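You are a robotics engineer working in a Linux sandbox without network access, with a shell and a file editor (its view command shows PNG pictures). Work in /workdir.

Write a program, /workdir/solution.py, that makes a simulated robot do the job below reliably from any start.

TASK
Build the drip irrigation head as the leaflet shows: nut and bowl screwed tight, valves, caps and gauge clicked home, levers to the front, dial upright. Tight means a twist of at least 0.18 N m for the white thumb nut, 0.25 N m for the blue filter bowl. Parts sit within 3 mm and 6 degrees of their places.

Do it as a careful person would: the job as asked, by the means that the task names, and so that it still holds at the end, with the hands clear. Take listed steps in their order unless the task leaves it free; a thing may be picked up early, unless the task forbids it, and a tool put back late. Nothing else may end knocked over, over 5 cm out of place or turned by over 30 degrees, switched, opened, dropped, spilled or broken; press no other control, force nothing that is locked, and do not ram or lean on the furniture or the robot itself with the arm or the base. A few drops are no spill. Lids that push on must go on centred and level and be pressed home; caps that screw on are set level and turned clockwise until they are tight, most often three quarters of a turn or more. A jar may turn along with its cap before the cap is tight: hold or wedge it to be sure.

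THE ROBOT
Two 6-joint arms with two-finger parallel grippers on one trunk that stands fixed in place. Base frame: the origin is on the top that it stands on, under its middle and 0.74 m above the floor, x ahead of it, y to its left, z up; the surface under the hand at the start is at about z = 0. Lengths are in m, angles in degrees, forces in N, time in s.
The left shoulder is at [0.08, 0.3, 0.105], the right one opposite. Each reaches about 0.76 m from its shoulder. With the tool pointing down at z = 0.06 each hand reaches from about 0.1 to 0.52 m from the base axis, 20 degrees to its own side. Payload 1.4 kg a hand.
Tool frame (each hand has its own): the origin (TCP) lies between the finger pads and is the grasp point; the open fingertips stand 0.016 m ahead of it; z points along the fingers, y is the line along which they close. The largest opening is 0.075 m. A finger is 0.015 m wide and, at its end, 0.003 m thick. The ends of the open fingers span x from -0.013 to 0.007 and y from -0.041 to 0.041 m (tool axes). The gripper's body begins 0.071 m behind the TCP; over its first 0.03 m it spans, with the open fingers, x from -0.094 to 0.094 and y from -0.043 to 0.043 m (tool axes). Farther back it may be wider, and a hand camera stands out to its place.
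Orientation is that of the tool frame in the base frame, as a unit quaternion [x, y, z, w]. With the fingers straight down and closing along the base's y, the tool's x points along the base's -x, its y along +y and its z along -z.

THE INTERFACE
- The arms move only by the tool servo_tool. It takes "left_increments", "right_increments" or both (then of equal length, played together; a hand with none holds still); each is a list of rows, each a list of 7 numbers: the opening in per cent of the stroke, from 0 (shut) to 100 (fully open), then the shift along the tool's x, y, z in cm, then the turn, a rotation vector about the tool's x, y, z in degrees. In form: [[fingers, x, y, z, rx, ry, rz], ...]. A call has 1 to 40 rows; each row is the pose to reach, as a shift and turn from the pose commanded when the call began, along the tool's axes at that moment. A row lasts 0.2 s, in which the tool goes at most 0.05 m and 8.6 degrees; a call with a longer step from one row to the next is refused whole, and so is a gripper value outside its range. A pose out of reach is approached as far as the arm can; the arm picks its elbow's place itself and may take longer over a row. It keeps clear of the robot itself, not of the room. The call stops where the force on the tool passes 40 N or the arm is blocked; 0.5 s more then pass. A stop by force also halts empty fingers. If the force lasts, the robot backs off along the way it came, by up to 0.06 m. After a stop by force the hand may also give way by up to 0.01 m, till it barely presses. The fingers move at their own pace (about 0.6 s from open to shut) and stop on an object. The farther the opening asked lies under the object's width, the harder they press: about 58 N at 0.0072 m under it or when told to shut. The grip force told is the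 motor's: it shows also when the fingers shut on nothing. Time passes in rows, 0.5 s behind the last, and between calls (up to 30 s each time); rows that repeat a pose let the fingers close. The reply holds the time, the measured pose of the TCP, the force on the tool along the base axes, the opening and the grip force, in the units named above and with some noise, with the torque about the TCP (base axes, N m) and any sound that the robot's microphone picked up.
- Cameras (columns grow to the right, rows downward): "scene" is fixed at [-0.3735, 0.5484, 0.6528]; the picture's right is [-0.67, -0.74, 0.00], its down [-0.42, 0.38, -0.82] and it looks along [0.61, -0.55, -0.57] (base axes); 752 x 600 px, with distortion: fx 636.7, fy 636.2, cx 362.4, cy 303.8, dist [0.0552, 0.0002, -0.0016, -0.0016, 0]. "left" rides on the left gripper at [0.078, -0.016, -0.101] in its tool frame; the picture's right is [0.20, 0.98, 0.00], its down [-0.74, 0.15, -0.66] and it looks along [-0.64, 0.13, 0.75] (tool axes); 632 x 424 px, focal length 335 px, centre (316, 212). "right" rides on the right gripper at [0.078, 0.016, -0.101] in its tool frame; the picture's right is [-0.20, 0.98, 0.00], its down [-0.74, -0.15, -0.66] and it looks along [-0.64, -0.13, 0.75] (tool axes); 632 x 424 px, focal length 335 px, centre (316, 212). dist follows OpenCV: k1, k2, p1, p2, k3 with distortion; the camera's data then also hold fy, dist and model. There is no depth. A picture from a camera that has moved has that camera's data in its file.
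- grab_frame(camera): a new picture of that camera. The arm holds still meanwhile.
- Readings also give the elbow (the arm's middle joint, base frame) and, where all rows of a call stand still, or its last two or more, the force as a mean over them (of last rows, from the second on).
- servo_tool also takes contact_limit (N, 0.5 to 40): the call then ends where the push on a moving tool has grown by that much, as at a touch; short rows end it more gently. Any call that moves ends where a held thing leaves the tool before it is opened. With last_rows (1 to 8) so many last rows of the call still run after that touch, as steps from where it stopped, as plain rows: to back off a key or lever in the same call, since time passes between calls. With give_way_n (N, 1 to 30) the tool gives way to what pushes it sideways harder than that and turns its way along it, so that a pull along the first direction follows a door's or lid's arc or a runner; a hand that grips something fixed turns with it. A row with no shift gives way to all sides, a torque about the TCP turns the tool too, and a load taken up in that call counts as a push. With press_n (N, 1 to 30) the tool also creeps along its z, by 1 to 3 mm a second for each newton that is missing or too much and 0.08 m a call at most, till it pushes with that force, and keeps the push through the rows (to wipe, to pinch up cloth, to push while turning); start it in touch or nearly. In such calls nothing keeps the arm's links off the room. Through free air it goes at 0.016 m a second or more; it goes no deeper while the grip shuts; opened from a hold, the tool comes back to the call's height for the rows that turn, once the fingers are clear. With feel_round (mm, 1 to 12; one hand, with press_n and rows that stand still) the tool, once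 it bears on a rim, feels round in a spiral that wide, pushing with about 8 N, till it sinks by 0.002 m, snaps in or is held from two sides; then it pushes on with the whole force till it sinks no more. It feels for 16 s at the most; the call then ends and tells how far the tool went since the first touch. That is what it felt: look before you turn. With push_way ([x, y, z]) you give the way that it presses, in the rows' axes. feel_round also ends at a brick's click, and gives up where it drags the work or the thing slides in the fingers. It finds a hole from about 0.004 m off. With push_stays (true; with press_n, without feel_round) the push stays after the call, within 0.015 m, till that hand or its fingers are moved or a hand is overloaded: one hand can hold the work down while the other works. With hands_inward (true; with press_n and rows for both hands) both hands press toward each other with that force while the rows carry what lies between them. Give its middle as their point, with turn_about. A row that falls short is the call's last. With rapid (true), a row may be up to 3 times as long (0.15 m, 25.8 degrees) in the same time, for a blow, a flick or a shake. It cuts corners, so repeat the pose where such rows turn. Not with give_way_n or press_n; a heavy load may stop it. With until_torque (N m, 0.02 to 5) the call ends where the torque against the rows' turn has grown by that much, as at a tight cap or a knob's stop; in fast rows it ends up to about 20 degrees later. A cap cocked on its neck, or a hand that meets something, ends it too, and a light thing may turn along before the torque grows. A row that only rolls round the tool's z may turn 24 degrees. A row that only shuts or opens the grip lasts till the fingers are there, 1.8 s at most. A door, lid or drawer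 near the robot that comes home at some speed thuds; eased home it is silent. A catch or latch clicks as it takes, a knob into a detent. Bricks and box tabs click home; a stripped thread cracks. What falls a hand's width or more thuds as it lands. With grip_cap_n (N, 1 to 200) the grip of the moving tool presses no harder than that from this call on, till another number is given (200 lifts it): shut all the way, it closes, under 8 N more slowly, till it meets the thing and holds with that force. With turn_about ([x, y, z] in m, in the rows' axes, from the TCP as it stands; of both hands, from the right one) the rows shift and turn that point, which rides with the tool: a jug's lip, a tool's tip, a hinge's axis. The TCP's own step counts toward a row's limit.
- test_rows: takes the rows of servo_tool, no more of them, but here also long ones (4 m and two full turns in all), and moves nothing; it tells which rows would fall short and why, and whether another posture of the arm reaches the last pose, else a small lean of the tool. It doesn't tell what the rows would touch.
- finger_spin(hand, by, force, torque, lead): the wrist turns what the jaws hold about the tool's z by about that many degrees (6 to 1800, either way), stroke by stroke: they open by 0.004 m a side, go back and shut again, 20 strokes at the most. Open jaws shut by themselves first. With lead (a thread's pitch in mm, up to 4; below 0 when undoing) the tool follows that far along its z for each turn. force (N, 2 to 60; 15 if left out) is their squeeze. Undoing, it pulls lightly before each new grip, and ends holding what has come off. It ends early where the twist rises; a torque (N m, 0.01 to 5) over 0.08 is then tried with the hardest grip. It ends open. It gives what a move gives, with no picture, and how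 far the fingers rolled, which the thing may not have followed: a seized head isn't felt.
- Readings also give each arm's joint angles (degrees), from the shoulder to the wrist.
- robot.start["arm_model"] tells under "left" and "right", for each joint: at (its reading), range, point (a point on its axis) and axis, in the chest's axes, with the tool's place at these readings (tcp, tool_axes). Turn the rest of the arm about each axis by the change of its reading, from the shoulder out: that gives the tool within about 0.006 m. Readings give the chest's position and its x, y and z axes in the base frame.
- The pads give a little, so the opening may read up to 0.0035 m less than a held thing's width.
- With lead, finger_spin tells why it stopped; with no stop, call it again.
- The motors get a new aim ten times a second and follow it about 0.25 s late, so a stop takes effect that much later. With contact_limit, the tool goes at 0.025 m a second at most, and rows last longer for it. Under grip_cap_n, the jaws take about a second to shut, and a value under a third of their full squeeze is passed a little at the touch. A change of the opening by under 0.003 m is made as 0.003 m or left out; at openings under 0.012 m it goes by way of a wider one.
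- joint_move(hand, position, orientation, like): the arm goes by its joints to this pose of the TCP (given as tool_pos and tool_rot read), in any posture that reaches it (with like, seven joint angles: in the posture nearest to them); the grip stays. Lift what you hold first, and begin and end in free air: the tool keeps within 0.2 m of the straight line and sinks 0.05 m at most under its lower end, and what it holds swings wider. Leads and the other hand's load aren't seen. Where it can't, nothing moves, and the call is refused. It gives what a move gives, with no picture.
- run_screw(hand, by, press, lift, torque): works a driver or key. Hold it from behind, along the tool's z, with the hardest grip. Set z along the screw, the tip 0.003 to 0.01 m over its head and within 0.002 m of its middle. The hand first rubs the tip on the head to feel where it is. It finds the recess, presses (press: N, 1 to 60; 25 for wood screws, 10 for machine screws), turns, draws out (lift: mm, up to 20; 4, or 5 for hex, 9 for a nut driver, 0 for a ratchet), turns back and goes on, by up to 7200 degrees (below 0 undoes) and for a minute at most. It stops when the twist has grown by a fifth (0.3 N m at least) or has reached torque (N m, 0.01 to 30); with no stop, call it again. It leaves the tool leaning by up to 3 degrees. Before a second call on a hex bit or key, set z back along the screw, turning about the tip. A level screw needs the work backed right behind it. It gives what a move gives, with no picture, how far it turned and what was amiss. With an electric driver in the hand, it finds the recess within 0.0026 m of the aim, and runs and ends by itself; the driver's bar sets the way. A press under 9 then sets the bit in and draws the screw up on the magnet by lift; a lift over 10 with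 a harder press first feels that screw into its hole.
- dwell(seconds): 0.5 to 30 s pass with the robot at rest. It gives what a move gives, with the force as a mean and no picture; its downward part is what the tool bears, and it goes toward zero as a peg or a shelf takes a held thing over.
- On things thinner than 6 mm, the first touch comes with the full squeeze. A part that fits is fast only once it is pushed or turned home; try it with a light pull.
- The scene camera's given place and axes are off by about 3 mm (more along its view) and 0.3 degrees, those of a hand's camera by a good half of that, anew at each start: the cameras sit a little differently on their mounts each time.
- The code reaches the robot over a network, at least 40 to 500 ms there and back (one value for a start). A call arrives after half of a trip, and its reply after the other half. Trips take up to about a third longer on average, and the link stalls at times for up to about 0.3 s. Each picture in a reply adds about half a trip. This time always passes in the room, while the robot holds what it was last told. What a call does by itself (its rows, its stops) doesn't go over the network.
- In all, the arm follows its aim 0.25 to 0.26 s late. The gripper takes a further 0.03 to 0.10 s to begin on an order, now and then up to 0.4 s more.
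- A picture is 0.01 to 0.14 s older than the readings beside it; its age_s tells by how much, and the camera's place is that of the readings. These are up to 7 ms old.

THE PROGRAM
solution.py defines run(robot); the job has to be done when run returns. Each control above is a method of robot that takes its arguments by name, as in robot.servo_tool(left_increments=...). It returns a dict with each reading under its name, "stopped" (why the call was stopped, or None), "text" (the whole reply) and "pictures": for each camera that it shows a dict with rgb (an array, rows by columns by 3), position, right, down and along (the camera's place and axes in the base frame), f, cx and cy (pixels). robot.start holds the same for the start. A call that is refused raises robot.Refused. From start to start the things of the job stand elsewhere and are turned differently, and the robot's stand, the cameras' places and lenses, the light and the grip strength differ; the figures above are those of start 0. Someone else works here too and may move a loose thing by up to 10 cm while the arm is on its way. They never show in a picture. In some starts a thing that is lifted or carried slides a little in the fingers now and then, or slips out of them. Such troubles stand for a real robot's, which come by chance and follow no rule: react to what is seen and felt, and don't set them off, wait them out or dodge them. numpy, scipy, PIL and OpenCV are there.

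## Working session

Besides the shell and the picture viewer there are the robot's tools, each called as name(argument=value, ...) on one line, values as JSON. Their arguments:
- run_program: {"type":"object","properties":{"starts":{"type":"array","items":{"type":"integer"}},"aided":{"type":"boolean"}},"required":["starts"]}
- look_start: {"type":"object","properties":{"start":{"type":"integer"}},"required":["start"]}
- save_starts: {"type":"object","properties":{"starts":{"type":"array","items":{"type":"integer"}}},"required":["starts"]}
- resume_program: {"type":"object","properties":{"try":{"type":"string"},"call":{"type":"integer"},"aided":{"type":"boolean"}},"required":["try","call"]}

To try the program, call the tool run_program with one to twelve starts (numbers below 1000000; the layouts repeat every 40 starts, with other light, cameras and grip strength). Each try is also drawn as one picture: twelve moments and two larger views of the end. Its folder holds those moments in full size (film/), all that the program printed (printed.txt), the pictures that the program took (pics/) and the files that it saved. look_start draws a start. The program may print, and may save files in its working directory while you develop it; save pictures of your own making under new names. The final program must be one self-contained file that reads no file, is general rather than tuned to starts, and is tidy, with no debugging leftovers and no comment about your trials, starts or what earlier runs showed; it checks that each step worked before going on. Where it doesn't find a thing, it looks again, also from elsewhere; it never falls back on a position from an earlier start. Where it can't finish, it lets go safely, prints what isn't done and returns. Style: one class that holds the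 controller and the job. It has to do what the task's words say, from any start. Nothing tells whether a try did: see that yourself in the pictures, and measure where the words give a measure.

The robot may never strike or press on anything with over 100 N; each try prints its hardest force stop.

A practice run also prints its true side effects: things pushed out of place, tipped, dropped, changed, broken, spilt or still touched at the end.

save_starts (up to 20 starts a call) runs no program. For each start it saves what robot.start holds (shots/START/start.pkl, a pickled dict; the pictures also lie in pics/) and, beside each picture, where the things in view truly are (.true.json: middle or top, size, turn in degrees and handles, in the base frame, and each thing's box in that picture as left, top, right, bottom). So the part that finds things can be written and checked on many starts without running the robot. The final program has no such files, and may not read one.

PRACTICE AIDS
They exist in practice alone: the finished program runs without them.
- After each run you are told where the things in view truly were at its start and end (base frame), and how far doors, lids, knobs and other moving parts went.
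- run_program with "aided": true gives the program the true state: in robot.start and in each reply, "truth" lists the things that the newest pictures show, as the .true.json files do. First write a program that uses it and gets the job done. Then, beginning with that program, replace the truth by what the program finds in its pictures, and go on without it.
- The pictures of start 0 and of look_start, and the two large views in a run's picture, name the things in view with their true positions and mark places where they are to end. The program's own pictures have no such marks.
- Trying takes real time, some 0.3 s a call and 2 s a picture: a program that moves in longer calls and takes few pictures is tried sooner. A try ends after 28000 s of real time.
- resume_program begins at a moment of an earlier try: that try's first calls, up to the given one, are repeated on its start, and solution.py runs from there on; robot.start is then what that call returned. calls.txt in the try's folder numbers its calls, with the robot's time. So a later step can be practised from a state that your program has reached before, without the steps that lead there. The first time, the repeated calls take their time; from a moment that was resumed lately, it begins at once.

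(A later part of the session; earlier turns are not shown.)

run_program(starts=[15,27,10,19,4,39], aided=true)

```text
start 15: the program crashed; ended at 10 s after 5 calls; force stops 0; side effects: none; picture: runs/021_start15/film.png
truly, at the start (base frame, m): red sealing ring middle [0.25, 0.52, 0.015], turned -90.0 degrees; orange filter pack middle [0.489, 0.688, 0.007], turned -79.0 degrees; orange filter pack middle [0.162, 0.281, 0.007], turned 175.0 degrees; orange filter pack middle [0.388, 0.349, 0.007], turned -31.0 degrees; orange filter pack middle [0.128, 0.423, 0.007], turned -158.0 degrees; white thumb nut middle [0.31, 0.64, 0.008], turned 107.0 degrees; blue filter bowl middle [0.416, 0.541, 0.029], turned -175.0 degrees; small white cap middle [0.345, 0.284, 0.009], turned -96.0 degrees; pressure gauge middle [0.441, 0.216, 0.017], turned 113.0 degrees; red valve middle [0.392, -0.025, 0.042], turned -90.0 degrees; black outlet head middle [0.134, -0.017, 0.013], turned 25.0 degrees; blue valve middle [0.392, 0.105, 0.042], turned -90.0 degrees; black outlet head middle [0.179, -0.108, 0.016], turned -83.0 degrees; yellow valve middle [0.392, -0.09, 0.042], turned -90.0 degrees; black outlet head middle [0.198, -0.028, 0.016], turned -95.0 degrees; green valve middle [0.392, 0.04, 0.042], turned -90.0 degrees
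truly, at the end (base frame, m): red sealing ring middle [0.25, 0.52, 0.015], turned -90.0 degrees; orange filter pack middle [0.489, 0.688, 0.007], turned -79.0 degrees; orange filter pack middle [0.162, 0.281, 0.007], turned 175.0 degrees; orange filter pack middle [0.388, 0.349, 0.007], turned -31.0 degrees; orange filter pack middle [0.128, 0.423, 0.007], turned -158.0 degrees; white thumb nut middle [0.31, 0.64, 0.008], turned 107.0 degrees; blue filter bowl middle [0.416, 0.541, 0.029], turned -175.0 degrees; small white cap middle [0.345, 0.284, 0.009], turned -96.0 degrees; pressure gauge middle [0.441, 0.216, 0.017], turned 113.0 degrees; red valve middle [0.392, -0.025, 0.042], turned -90.0 degrees; black outlet head middle [0.134, -0.017, 0.013], turned 25.0 degrees; blue valve middle [0.392, 0.105, 0.042], turned -90.0 degrees; black outlet head middle [0.179, -0.108, 0.016], turned -83.0 degrees; yellow valve middle [0.392, -0.09, 0.042], turned -90.0 degrees; green valve middle [0.392, 0.04, 0.042], turned -90.0 degrees; black outlet head middle [0.289, -0.13, 0.013], turned -123.0 degrees
Traceback (most recent call last):
  File "solution.py", line 1247, in run
    try: go(robot)
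         ~~^^^^^^^
  File "solution.py", line 1234, in go
    for arm in A.arms: A.find_errors(arm); print(arm.name,'errors',arm.errors[:6]/DEG,arm.errors[24:27]/MM)
                       ~~~~~~~~~~~~~^^^^^
  File "solution.py", line 1174, in find_errors
    best = np.argmax(np.minimum(seen.sum(1), 9) / 9 + 0.5 * apart - 0.1 * length(q - arm.q))
ValueError: attempt to get argmax of an empty sequence

start 27: the program crashed; ended at 8 s after 5 calls; force stops 0; side effects: none; picture: runs/021_start27/film.png
truly, at the start (base frame, m): red sealing ring middle [0.25, 0.32, 0.015], turned -90.0 degrees; orange filter pack middle [0.498, -0.054, 0.007], turned 46.0 degrees; orange filter pack middle [0.346, 0.505, 0.007], turned -150.0 degrees; orange filter pack middle [0.197, 0.429, 0.007], turned 113.0 degrees; orange filter pack middle [0.583, 0.396, 0.007], turned 33.0 degrees; white thumb nut middle [0.342, 0.372, 0.008], turned -55.0 degrees; blue filter bowl middle [0.451, 0.306, 0.029], turned -22.0 degrees; small white cap middle [0.402, 0.175, 0.009], turned -109.0 degrees; pressure gauge middle [0.384, 0.062, 0.022], turned -143.0 degrees; red valve middle [0.392, -0.225, 0.042], turned -90.0 degrees; black outlet head middle [0.166, -0.14, 0.016], turned -85.0 degrees; blue valve middle [0.392, -0.095, 0.042], turned -90.0 degrees; black outlet head middle [0.112, -0.184, 0.016], turned -70.0 degrees; yellow valve middle [0.392, -0.29, 0.042], turned -90.0 degrees; green valve middle [0.345, -0.157, 0.01], turned -84.0 degrees; black outlet head middle [0.226, -0.315, 0.016], turned -68.0 degrees
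truly, at the end (base frame, m): red sealing ring middle [0.25, 0.32, 0.015], turned -90.0 degrees; orange filter pack middle [0.498, -0.054, 0.007], turned 46.0 degrees; orange filter pack middle [0.346, 0.505, 0.007], turned -150.0 degrees; orange filter pack middle [0.197, 0.429, 0.007], turned 113.0 degrees; orange filter pack middle [0.583, 0.396, 0.007], turned 33.0 degrees; white thumb nut middle [0.342, 0.372, 0.008], turned -55.0 degrees; blue filter bowl middle [0.451, 0.306, 0.029], turned -22.0 degrees; small white cap middle [0.402, 0.175, 0.009], turned -109.0 degrees; pressure gauge middle [0.384, 0.062, 0.022], turned -143.0 degrees; red valve middle [0.392, -0.225, 0.042], turned -90.0 degrees; blue valve middle [0.392, -0.095, 0.042], turned -90.0 degrees; black outlet head middle [0.112, -0.184, 0.016], turned -70.0 degrees; yellow valve middle [0.392, -0.29, 0.042], turned -90.0 degrees; black outlet head middle [0.28, -0.247, 0.016], turned -117.0 degrees; green valve middle [0.345, -0.157, 0.01], turned -84.0 degrees
Traceback (most recent call last):
  File "solution.py", line 1247, in run
    try: go(robot)
         ~~^^^^^^^
  File "solution.py", line 1234, in go
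    for arm in A.arms: A.find_errors(arm); print(arm.name,'errors',arm.errors[:6]/DEG,arm.errors[24:27]/MM)
                       ~~~~~~~~~~~~~^^^^^
  File "solution.py", line 1174, in find_errors
    best = np.argmax(np.minimum(seen.sum(1), 9) / 9 + 0.5 * apart - 0.1 * length(q - arm.q))
ValueError: attempt to get argmax of an empty sequence

start 10: the program crashed; ended at 9 s after 5 calls; force stops 0; side effects: none; picture: runs/021_start10/film.png
truly, at the start (base frame, m): red sealing ring middle [0.25, 0.12, 0.015], turned -90.0 degrees; orange filter pack middle [0.434, -0.035, 0.007], turned 10.0 degrees; orange filter pack middle [0.124, 0.1, 0.007], turned 125.0 degrees; orange filter pack middle [0.502, -0.005, 0.007], turned -30.0 degrees; orange filter pack middle [0.241, 0.3, 0.007], turned 175.0 degrees; white thumb nut middle [0.242, 0.223, 0.008], turned -20.0 degrees; blue filter bowl middle [0.476, 0.143, 0.029], turned 149.0 degrees; small white cap middle [0.356, -0.068, 0.009], turned -15.0 degrees; pressure gauge middle [0.385, -0.1, 0.022], turned -140.0 degrees; red valve middle [0.392, -0.425, 0.042], turned -90.0 degrees; black outlet head middle [0.24, -0.43, 0.016], turned -108.0 degrees; blue valve middle [0.392, -0.295, 0.042], turned -90.0 degrees; black outlet head middle [0.154, -0.422, 0.013], turned 37.0 degrees; yellow valve middle [0.392, -0.49, 0.042], turned -90.0 degrees; black outlet head middle [0.187, -0.337, 0.016], turned -106.0 degrees; green valve middle [0.392, -0.36, 0.042], turned -90.0 degrees
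truly, at the end (base frame, m): red sealing ring middle [0.25, 0.12, 0.015], turned -90.0 degrees; orange filter pack middle [0.124, 0.1, 0.007], turned 125.0 degrees; orange filter pack middle [0.241, 0.3, 0.007], turned 175.0 degrees; white thumb nut middle [0.242, 0.223, 0.008], turned -20.0 degrees; blue filter bowl middle [0.476, 0.143, 0.029], turned 149.0 degrees; red valve middle [0.392, -0.425, 0.042], turned -90.0 degrees; black outlet head middle [0.24, -0.43, 0.016], turned -108.0 degrees; blue valve middle [0.392, -0.295, 0.042], turned -90.0 degrees; black outlet head middle [0.154, -0.422, 0.013], turned 37.0 degrees; yellow valve middle [0.392, -0.49, 0.042], turned -90.0 degrees; black outlet head middle [0.187, -0.337, 0.016], turned -106.0 degrees; green valve middle [0.392, -0.36, 0.042], turned -90.0 degrees; black outlet head middle [0.245, -0.508, 0.013], turned -76.0 degrees; drip manifold middle [0.27, -0.17, 0.07], turned -90.0 degrees; leaflet middle [0.591, -0.346, 0.133], turned -84.0 degrees
Traceback (most recent call last):
  File "solution.py", line 1247, in run
    try: go(robot)
         ~~^^^^^^^
  File "solution.py", line 1234, in go
    for arm in A.arms: A.find_errors(arm); print(arm.name,'errors',arm.errors[:6]/DEG,arm.errors[24:27]/MM)
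                       ~~~~~~~~~~~~~^^^^^
  File "solution.py", line 1174, in find_errors
    best = np.argmax(np.minimum(seen.sum(1), 9) / 9 + 0.5 * apart - 0.1 * length(q - arm.q))
ValueError: attempt to get argmax of an empty sequence

start 19: the program crashed; ended at 9 s after 5 calls; force stops 0; side effects: none; picture: runs/021_start19/film.png
truly, at the start (base frame, m): red sealing ring middle [0.25, 0.52, 0.015], turned -90.0 degrees; orange filter pack middle [0.573, 0.539, 0.007], turned 173.0 degrees; orange filter pack middle [0.436, 0.336, 0.007], turned -159.0 degrees; orange filter pack middle [0.325, 0.636, 0.007], turned -85.0 degrees; blue filter bowl middle [0.426, 0.47, 0.056], turned -112.0 degrees; small white cap middle [0.359, 0.287, 0.009], turned 63.0 degrees; pressure gauge middle [0.374, 0.228, 0.017], turned 85.0 degrees; red valve middle [0.392, -0.025, 0.042], turned -90.0 degrees; black outlet head middle [0.099, 0.021, 0.016], turned -104.0 degrees; blue valve middle [0.392, 0.105, 0.042], turned -90.0 degrees; black outlet head middle [0.214, -0.094, 0.013], turned 17.0 degrees; yellow valve middle [0.337, -0.116, 0.01], turned -72.0 degrees; black outlet head middle [0.331, -0.045, 0.016], turned -122.0 degrees; green valve middle [0.392, 0.04, 0.042], turned -90.0 degrees; black outlet head middle [0.251, -0.036, 0.016], turned -101.0 degrees; drip manifold middle [0.27, 0.23, 0.07], turned -90.0 degrees
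truly, at the end (base frame, m): red sealing ring middle [0.25, 0.52, 0.015], turned -90.0 degrees; orange filter pack middle [0.573, 0.539, 0.007], turned 173.0 degrees; orange filter pack middle [0.149, 0.403, 0.007], turned -118.0 degrees; orange filter pack middle [0.436, 0.336, 0.007], turned -159.0 degrees; orange filter pack middle [0.325, 0.636, 0.007], turned -85.0 degrees; white thumb nut middle [0.376, 0.571, 0.008], turned -64.0 degrees; blue filter bowl middle [0.426, 0.47, 0.056], turned -112.0 degrees; small white cap middle [0.359, 0.287, 0.009], turned 63.0 degrees; pressure gauge middle [0.374, 0.228, 0.017], turned 85.0 degrees; red valve middle [0.392, -0.025, 0.042], turned -90.0 degrees; black outlet head middle [0.099, 0.021, 0.016], turned -104.0 degrees; blue valve middle [0.392, 0.105, 0.042], turned -90.0 degrees; green valve middle [0.392, 0.04, 0.042], turned -90.0 degrees; drip manifold middle [0.27, 0.23, 0.07], turned -90.0 degrees
Traceback (most recent call last):
  File "solution.py", line 1247, in run
    try: go(robot)
         ~~^^^^^^^
  File "solution.py", line 1234, in go
    for arm in A.arms: A.find_errors(arm); print(arm.name,'errors',arm.errors[:6]/DEG,arm.errors[24:27]/MM)
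                       ~~~~~~~~~~~~~^^^^^
  File "solution.py", line 1174, in find_errors
    best = np.argmax(np.minimum(seen.sum(1), 9) / 9 + 0.5 * apart - 0.1 * length(q - arm.q))
ValueError: attempt to get argmax of an empty sequence

start 4: the program crashed; ended at 8 s after 5 calls; force stops 0; side effects: none; picture: runs/021_start4/film.png
truly, at the start (base frame, m): red sealing ring middle [0.25, 0.22, 0.015], turned -90.0 degrees; orange filter pack middle [0.127, 0.158, 0.007], turned -79.0 degrees; orange filter pack middle [0.165, 0.0, 0.007], turned 5.0 degrees; orange filter pack middle [0.48, -0.088, 0.007], turned 102.0 degrees; orange filter pack middle [0.081, 0.006, 0.007], turned 175.0 degrees; white thumb nut middle [0.329, 0.253, 0.008], turned -165.0 degrees; blue filter bowl middle [0.51, 0.308, 0.029], turned 145.0 degrees; pressure gauge middle [0.398, -0.037, 0.024], turned -1.0 degrees; red valve middle [0.392, -0.325, 0.042], turned -90.0 degrees; black outlet head middle [0.154, -0.358, 0.016], turned -115.0 degrees; blue valve middle [0.392, -0.195, 0.042], turned -90.0 degrees; black outlet head middle [0.253, -0.457, 0.016], turned -69.0 degrees; yellow valve middle [0.392, -0.39, 0.042], turned -90.0 degrees; black outlet head middle [0.301, -0.335, 0.016], turned -72.0 degrees; green valve middle [0.392, -0.26, 0.042], turned -90.0 degrees; black outlet head middle [0.331, -0.393, 0.016], turned -61.0 degrees
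truly, at the end (base frame, m): orange filter pack middle [0.127, 0.158, 0.007], turned -79.0 degrees; orange filter pack middle [0.165, 0.0, 0.007], turned 5.0 degrees; orange filter pack middle [0.48, -0.088, 0.007], turned 102.0 degrees; white thumb nut middle [0.329, 0.253, 0.008], turned -165.0 degrees; blue filter bowl middle [0.51, 0.308, 0.029], turned 145.0 degrees; red valve middle [0.392, -0.325, 0.042], turned -90.0 degrees; black outlet head middle [0.154, -0.358, 0.016], turned -115.0 degrees; blue valve middle [0.392, -0.195, 0.042], turned -90.0 degrees; black outlet head middle [0.253, -0.457, 0.016], turned -69.0 degrees; yellow valve middle [0.392, -0.39, 0.042], turned -90.0 degrees; black outlet head middle [0.301, -0.335, 0.016], turned -72.0 degrees; green valve middle [0.392, -0.26, 0.042], turned -90.0 degrees; black outlet head middle [0.331, -0.393, 0.016], turned -61.0 degrees
Traceback (most recent call last):
  File "solution.py", line 1247, in run
    try: go(robot)
         ~~^^^^^^^
  File "solution.py", line 1234, in go
    for arm in A.arms: A.find_errors(arm); print(arm.name,'errors',arm.errors[:6]/DEG,arm.errors[24:27]/MM)
                       ~~~~~~~~~~~~~^^^^^
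  File "solution.py", line 1174, in find_errors
    best = np.argmax(np.minimum(seen.sum(1), 9) / 9 + 0.5 * apart - 0.1 * length(q - arm.q))
ValueError: attempt to get argmax of an empty sequence

start 39: the program crashed; ended at 9 s after 5 calls; force stops 0; side effects: none; picture: runs/021_start39/film.png
truly, at the start (base frame, m): red sealing ring middle [0.25, 0.32, 0.015], turned -90.0 degrees; orange filter pack middle [0.194, 0.446, 0.007], turned -63.0 degrees; orange filter pack middle [0.092, 0.067, 0.007], turned -126.0 degrees; orange filter pack middle [0.452, 0.136, 0.007], turned -49.0 degrees; orange filter pack middle [0.177, 0.273, 0.007], turned -87.0 degrees; white thumb nut middle [0.29, 0.428, 0.008], turned 154.0 degrees; blue filter bowl middle [0.441, 0.36, 0.029], turned 37.0 degrees; small white cap middle [0.384, 0.098, 0.009], turned 141.0 degrees; pressure gauge middle [0.4, -0.015, 0.03], turned -90.0 degrees; red valve middle [0.392, -0.225, 0.042], turned -90.0 degrees; black outlet head middle [0.187, -0.212, 0.013], turned -12.0 degrees; black outlet head middle [0.253, -0.268, 0.016], turned -117.0 degrees; yellow valve middle [0.392, -0.29, 0.042], turned -90.0 degrees; black outlet head middle [0.303, -0.243, 0.016], turned -84.0 degrees; green valve middle [0.392, -0.16, 0.042], turned -90.0 degrees; black outlet head middle [0.239, -0.321, 0.016], turned -98.0 degrees
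truly, at the end (base frame, m): red sealing ring middle [0.25, 0.32, 0.015], turned -90.0 degrees; orange filter pack middle [0.194, 0.446, 0.007], turned -63.0 degrees; orange filter pack middle [0.452, 0.136, 0.007], turned -49.0 degrees; orange filter pack middle [0.177, 0.273, 0.007], turned -87.0 degrees; white thumb nut middle [0.29, 0.428, 0.008], turned 154.0 degrees; blue filter bowl middle [0.441, 0.36, 0.029], turned 37.0 degrees; small white cap middle [0.384, 0.098, 0.009], turned 141.0 degrees; pressure gauge middle [0.4, -0.015, 0.03], turned -90.0 degrees; red valve middle [0.392, -0.225, 0.042], turned -90.0 degrees; black outlet head middle [0.187, -0.212, 0.013], turned -12.0 degrees; blue valve middle [0.392, -0.095, 0.042], turned -90.0 degrees; yellow valve middle [0.392, -0.29, 0.042], turned -90.0 degrees; green valve middle [0.392, -0.16, 0.042], turned -90.0 degrees
Traceback (most recent call last):
  File "solution.py", line 1247, in run
    try: go(robot)
         ~~^^^^^^^
  File "solution.py", line 1234, in go
    for arm in A.arms: A.find_errors(arm); print(arm.name,'errors',arm.errors[:6]/DEG,arm.errors[24:27]/MM)
                       ~~~~~~~~~~~~~^^^^^
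  File "solution.py", line 1174, in find_errors
    best = np.argmax(np.minimum(seen.sum(1), 9) / 9 + 0.5 * apart - 0.1 * length(q - arm.q))
ValueError: attempt to get argmax of an empty sequence
```

```bash
cd /workdir; wc -l src/*.py dev/*.py; cat src/00_head.py src/10_models.py
```

```text
   102 src/00_head.py
   163 src/10_models.py
   278 src/20_vision.py
    73 src/25_find.py
   161 src/30_arm.py
   427 src/40_job.py
    14 dev/an1.py
    40 dev/an2.py
    56 dev/ba.py
    89 dev/ba2.py
    40 dev/base0.py
    20 dev/build.py
    16 dev/crop.py
    59 dev/e10.py
     7 dev/e11.py
    24 dev/e2.py
    23 dev/e3.py
    28 dev/e4.py
    21 dev/e5.py
    22 dev/e6.py
    30 dev/e7.py
    26 dev/e8.py
   104 dev/e9.py
    75 dev/geo.py
    27 dev/lib.py
    24 dev/logger.py
    26 dev/ov.py
    13 dev/show.py
     7 dev/t.py
    20 dev/util.py
    77 dev/x_common.py
     3 dev/x_starts.py
  2095 total
"""Builds the drip irrigation head of the leaflet with a two-armed robot."""
from types import SimpleNamespace

import cv2
import numpy as np
from scipy.spatial import ConvexHull
from scipy.spatial.transform import Rotation

MM = 0.001
DEG = np.pi / 180
X, Y, Z = np.eye(3)


# ---------------------------------------------------------------- poses

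def turn(vector):
    """Rotation matrix of a rotation vector."""
    return cv2.Rodrigues(np.asarray(vector, float))[0]


def about(axis, angle):
    """Rotation matrices about the axis of that number."""
    result = np.zeros(np.shape(angle) + (3, 3))
    i, j = (axis + 1) % 3, (axis + 2) % 3
    result[..., axis, axis] = 1
    result[..., i, i] = result[..., j, j] = np.cos(angle)
    result[..., j, i] = np.sin(angle)
    result[..., i, j] = -result[..., j, i]
    return result


def turn_vector(matrix):
    return Rotation.from_matrix(matrix.reshape(-1, 3, 3)).as_rotvec().reshape(matrix.shape[:-1])


def pose(position=(0, 0, 0), axes=np.eye(3)):
    result = np.zeros(np.broadcast_shapes(np.shape(position)[:-1], np.shape(axes)[:-2]) + (4, 4))
    result[..., :3, :3], result[..., :3, 3], result[..., 3, 3] = axes, position, 1
    return result


def inverse(p):
    back = np.swapaxes(p[..., :3, :3], -1, -2)
    return pose(-(back @ p[..., :3, 3:])[..., 0], back)


def apply(p, points):
    if p.ndim == 2:
        return np.asarray(points) @ p[:3, :3].T + p[:3, 3]
    return np.asarray(points) @ np.swapaxes(p[..., :3, :3], -1, -2) + p[..., None, :3, 3]


def shifted(p, shift):
    return pose(p[..., :3, 3] + shift, p[..., :3, :3])


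def nudged(p, twist):
    """The pose shifted by twist[:3] and turned about its origin by twist[3:] (base axes)."""
    return pose(p[:3, 3] + twist[:3], turn(twist[3:]) @ p[:3, :3])


def twist_between(start, end):
    turned = turn_vector(end[..., :3, :3] @ np.swapaxes(start[..., :3, :3], -1, -2))
    return np.concatenate([end[..., :3, 3] - start[..., :3, 3], turned], -1)


def motion(pivot, twist):
    """The change of frame that a twist about the pivot makes."""
    return nudged(pose(pivot), twist) @ pose(-np.asarray(pivot))


def length(v):
    return np.linalg.norm(v, axis=-1)


def unit(v):
    v = np.asarray(v, float)
    return v / (length(v)[..., None] + 1e-12)


def angle_between(a, b):
    return np.arctan2(length(np.cross(a, b)), (np.asarray(a) * b).sum(-1))


def wrap(angle, period=2 * np.pi):
    return (angle + period / 2) % period - period / 2


def heading(angle):
    return about(2, angle)[..., 0]


def spread(*sigmas):
    return np.diag(np.square(np.concatenate([np.atleast_1d(s) for s in sigmas]).astype(float)))


def spread_at(covariance, frame, point):
    """A twist's covariance, given about a frame's origin in its axes, as it is about the point in base axes."""
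    change = np.kron(np.eye(2), frame[:3, :3])
    change[:3, 3:] = np.cross(frame[:3, :3], point - frame[:3, 3], axis=0)
    return change @ covariance @ change.T


# ---------------------------------------------------------------- shapes (in mm)

COLOURS = {"bench": (185, 172, 140), "orange": (225, 128, 48), "rubber": (165, 62, 45), "wood": (180, 132, 80),
           "grey": (82, 82, 85), "black": (45, 44, 44), "white": (215, 210, 200), "steel": (150, 150, 155),
           "red": (185, 50, 45), "blue": (48, 88, 175), "yellow": (205, 165, 45), "green": (42, 122, 55),
           "bowl": (75, 120, 175), "brass": (170, 135, 60)}
SOLID = np.dtype([("centre", float, 3), ("axes", float, (3, 3)), ("half", float, 3), ("round", bool),
                  ("bore", float), ("colour", float, 3), ("shiny", bool), ("traced", bool)])


def rod(span, radius, colour, at=(0, 0), bore=0.0, axis=2, traced=True):
    """A cylinder along an axis; at holds its place along the two axes that follow."""
    axes = np.roll(np.eye(3), (axis + 1) % 3, 0)
    centre = axes @ [at[0], at[1], np.mean(span)] * MM
    half = np.array([radius, radius, (span[1] - span[0]) / 2]) * MM
    return np.array([(centre, axes, half, True, bore * MM, COLOURS[colour], colour == "steel", traced)], SOLID)


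def block(xs, ys, zs, colour, traced=True):
    spans = np.array([xs, ys, zs], float) * MM
    half = np.abs(spans[:, 1] - spans[:, 0]) / 2
    return np.array([(spans.mean(1), np.eye(3), half, False, 0, COLOURS[colour], colour == "steel", traced)], SOLID)


def joined(*shapes):
    return np.concatenate(shapes) if shapes else np.zeros(0, SOLID)


def placed(shape, p):
    result = shape.copy()
    result["centre"] = apply(p, shape["centre"])
    result["axes"] = p[:3, :3] @ shape["axes"]
    return result



def beam(start, end, radius, colour="black"):
    """A cylinder between two points that are given in metres."""
    way = unit(end - start)
    across = unit(np.cross(way, [0.6, 0.48, 0.64]))
    shape = rod((0, length(end - start) / MM), radius, colour, traced=False)
    return placed(shape, pose(start, np.c_[across, np.cross(way, across), way]))


def distance_to(solids, points, limit=0.09):
    """Distance from each point to the nearest solid, told exactly up to the limit."""
    result = np.full(len(points), limit)
    if not len(points):
        return result
    extent = np.einsum("nij,nj->ni", np.abs(solids["axes"]), solids["half"]) + limit
    low, high = solids["centre"] - extent, solids["centre"] + extent
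    x, y, z = np.ascontiguousarray(points.T)
    for k in np.nonzero(((low < points.max(0)) & (high > points.min(0))).all(1))[0]:
        near = np.nonzero((z < high[k, 2]) & (x > low[k, 0]) & (x < high[k, 0]) & (y > low[k, 1]) & (y < high[k, 1]))[0]
        local = np.abs((points[near] - solids["centre"][k]) @ solids["axes"][k])
        if solids["round"][k]:
            local[:, 0], local[:, 1] = np.hypot(local[:, 0], local[:, 1]), 0
        beyond = local - solids["half"][k]
        result[near] = np.minimum(result[near], length(np.maximum(beyond, 0)) + np.minimum(beyond.max(1), 0))
    return result


# The manifold's middle is the origin of the fixtures, and the middle of its foot that of a part.
FILTER_Y, GAUGE_Y = 135, 50
SOCKET_Y = {"red": -20, "blue": -72, "yellow": -124, "green": -176}
RACK_HOLES = np.array([[130, y, 8] for y in (-45, -125, -190, -255, -320)]) * MM
RING_STAND = np.array([-20, 290, 12]) * MM
BENCH_TOP = np.array([[-360, -585], [500, 585]]) * MM
FIXTURES = joined(
    block((-44.2, 44.2), (-219.5, 219.5), (0, 7.1), "steel"),
    rod((-196.8, 190.7), 14, "grey", (24, 0), axis=1),
    rod((190.7, 215.1), 16.2, "blue", (24, 0), axis=1),
    rod((-212.9, -196.8), 16.1, "grey", (24, 0), axis=1),
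    rod((7.1, 48.4), 31.9, "grey", (0, FILTER_Y)),
    rod((48.4, 70), 24.4, "grey", (0, FILTER_Y)),
    rod((70, 124.5), 7.7, "black", (0, FILTER_Y)),
    rod((124.5, 137.3), 3.8, "black", (0, FILTER_Y)),
    rod((30, 56.6), 12, "grey", (0, GAUGE_Y), 6.5),
    *[rod((30, 41.4), 12, "grey", (0, y)) for y in SOCKET_Y.values()],
    *[rod((41.4, 57), 12.3, colour, (0, y), 6.5) for colour, y in SOCKET_Y.items()],
    *[block((13.2 * side, 23 * side), (y - 5, y + 5), (7.1, 28.8), "black") for side in (-1, 1) for y in (87, -46, -150)],
    block((114, 146), (-340.3, -19.7), (0, 21.3), "wood"),
    block((118.6, 141.4), (-19.7, 1.2), (0, 2.8), "steel"),
    block((118.6, 141.4), (-361.2, -340.3), (0, 2.8), "steel"),
    rod((0, 10.6), 27, "wood", (-20, 290)),
    rod((10.6, 15.9), 21.2, "wood", (-20, 290)),
    block((-31.4, -8.6), (242.5, 337.5), (0, 2.8), "steel"))


def lowest_point(shape):
    """Height of the shape's lowest point."""
    slope = np.abs(shape["axes"][:, 2]) * shape["half"]
    reach = np.where(shape["round"], length(slope[:, :2]) + slope[:, 2], slope.sum(1))
    return (shape["centre"][:, 2] - reach).min()


def part_kind(name, colour, shape, height, width, grip, free, rests, turns=0, count=1, squeeze=200):
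    """A kind of part, known by its colour.

    It is gripped across its width at the height grip, and the fingertips may go where its height lies within
    free. It rests on the bench at the tilts given and looks the same in so many turns about its axis (0 for any).
    """
    return SimpleNamespace(name=name, colour=colour, shape=shape, height=height * MM, width=width * MM, grip=grip * MM,
                           free=np.array(free) * MM, rests=np.array(rests) * DEG, turns=turns, count=count,
                           squeeze=squeeze, middle=np.array([0, 0, height / 2]) * MM)


def valve_kind(colour):
    shape = joined(rod((0, 14.2), 6.1, "black"), rod((14.2, 39.4), 11.1, "black"), rod((39.4, 54.9), 11.2, colour),
                   rod((54.9, 66.3), 5.6, "black"), rod((-17.1, -5), 7.5, colour, (0, 26.3), axis=0),
                   block((-26.1, -17.1), (-2.1, 2.1), (16.3, 37.8), colour))
    return part_kind(colour + " valve", colour, shape, 68, 23, 47, (39, 90), (90,), turns=1)


RING = part_kind("ring", "rubber", rod((0, 5.5), 29.4, "rubber", bore=24.9), 6, 4.5, 4, (-3, 6), (0,))
PACK = part_kind("pack", "orange", rod((0, 13.2), 20.8, "orange", bore=8.4), 14, 42, 8, (0, 14), (0, 90),
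                 count=4, squeeze=20)
NUT = part_kind("nut", "white", rod((0, 14), 18, "white", bore=3.9), 15, 36, 8, (0, 15), (0, 90), squeeze=35)
CAP = part_kind("cap", "white", joined(rod((0, 11), 11.4, "white", bore=6.5), rod((11, 16.5), 11.4, "white")),
                18, 23, 9, (0, 18), (0, 90, 180))
BOWL = part_kind("bowl", "bowl", joined(rod((0, 22.3), 29.2, "black", bore=25), rod((22.3, 94.6), 28.2, "bowl"),
                                        rod((94.6, 97.1), 28.2, "black"), rod((97.1, 109.4), 6.7, "black")),
                 111, 57, 66, (0, 111), (0, 90.7))
GAUGE = part_kind("gauge", "black", joined(rod((0, 13.2), 6.2, "brass"), rod((13.2, 27.2), 9, "brass"),
                                           rod((27.2, 43.4), 23.6, "black"), rod((43.4, 43.8), 21.7, "white")),
                  44, 48, 35, (14, 44), (0, 57, 90, 180), turns=1)
HEAD = part_kind("head", "black", joined(rod((0, 13), 12.6, "black", bore=6.5), rod((13, 20.8), 12.6, "black"),
                                         *[rod((20.8, 31), 1.7, "black", (x, y)) for x in (-5.5, 5.5) for y in (-5.5, 5.5)]),
                 32, 26, 11, (0, 32), (0, 90, 180), turns=4, count=4)
VALVES = {colour: valve_kind(colour) for colour in SOCKET_Y}
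KINDS = (BOWL, *VALVES.values(), RING, PACK, GAUGE, HEAD, NUT, CAP)

MAST = joined(rod((0, 50), 52, "steel", traced=False), rod((50, 100), 40, "black", traced=False),
              beam(np.array([0, 0, 0.07]), np.array([-0.3, 0, 0.75]), 30))
ARM_FOOT = joined(rod((0, 150), 46, "black", (8, 0), traced=False), block((-42, 42), (-104, 104), (0, 8), "black", False))
HAND = joined(block((-95, 10), (-70, 70), (-100, -55), "black", False), block((-45, 10), (-55, 55), (-55, 18), "black", False),
              rod((-170, -100), 42, "black", (-44, 0), traced=False), block((10, 102), (-38, 38), (-126, -84), "black", False))

LEAFLET_LEAN = pose(axes=about(1, 28 * DEG))
LEAFLET = joined(placed(block((-3, 12), (-213, 213), (0, 302), "white", False), LEAFLET_LEAN),
                 block((120, 195), (-213, 213), (0, 215), "white", False),
                 block((5, 195), (-213, 213), (0, 10), "white", False))
LEAFLET_PRINT = (" .+...++.........+...       ",
                 " ...  ...... ..  ....       ",
                 ".     ..    ...    ++     ..",
                 "                            ",
                 "          +                 ",
                 " ##++.    +                 ",
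                 "   ..+. .+#..  .+..    +.   ",
                 "      ....++++   .. .  .. . ",
                 ".    .++  .+.... ....     # ",
                 " ..                         ",
                 " ..      .     + .+.  . ... ",
                 " +.      ...  .#+... +#++.. ",
                 " ..+++. .#+..    ..+   ..+. ",
                 "     ..  ...+.......        ",
                 "    #         .. .          ",
                 "   .#  .      ............. ",
                 "   ##++++++   +####+####### ",
                 "  .########   +############ ",
                 "     ..+###+  ............  ",
                 "... ........................")
```

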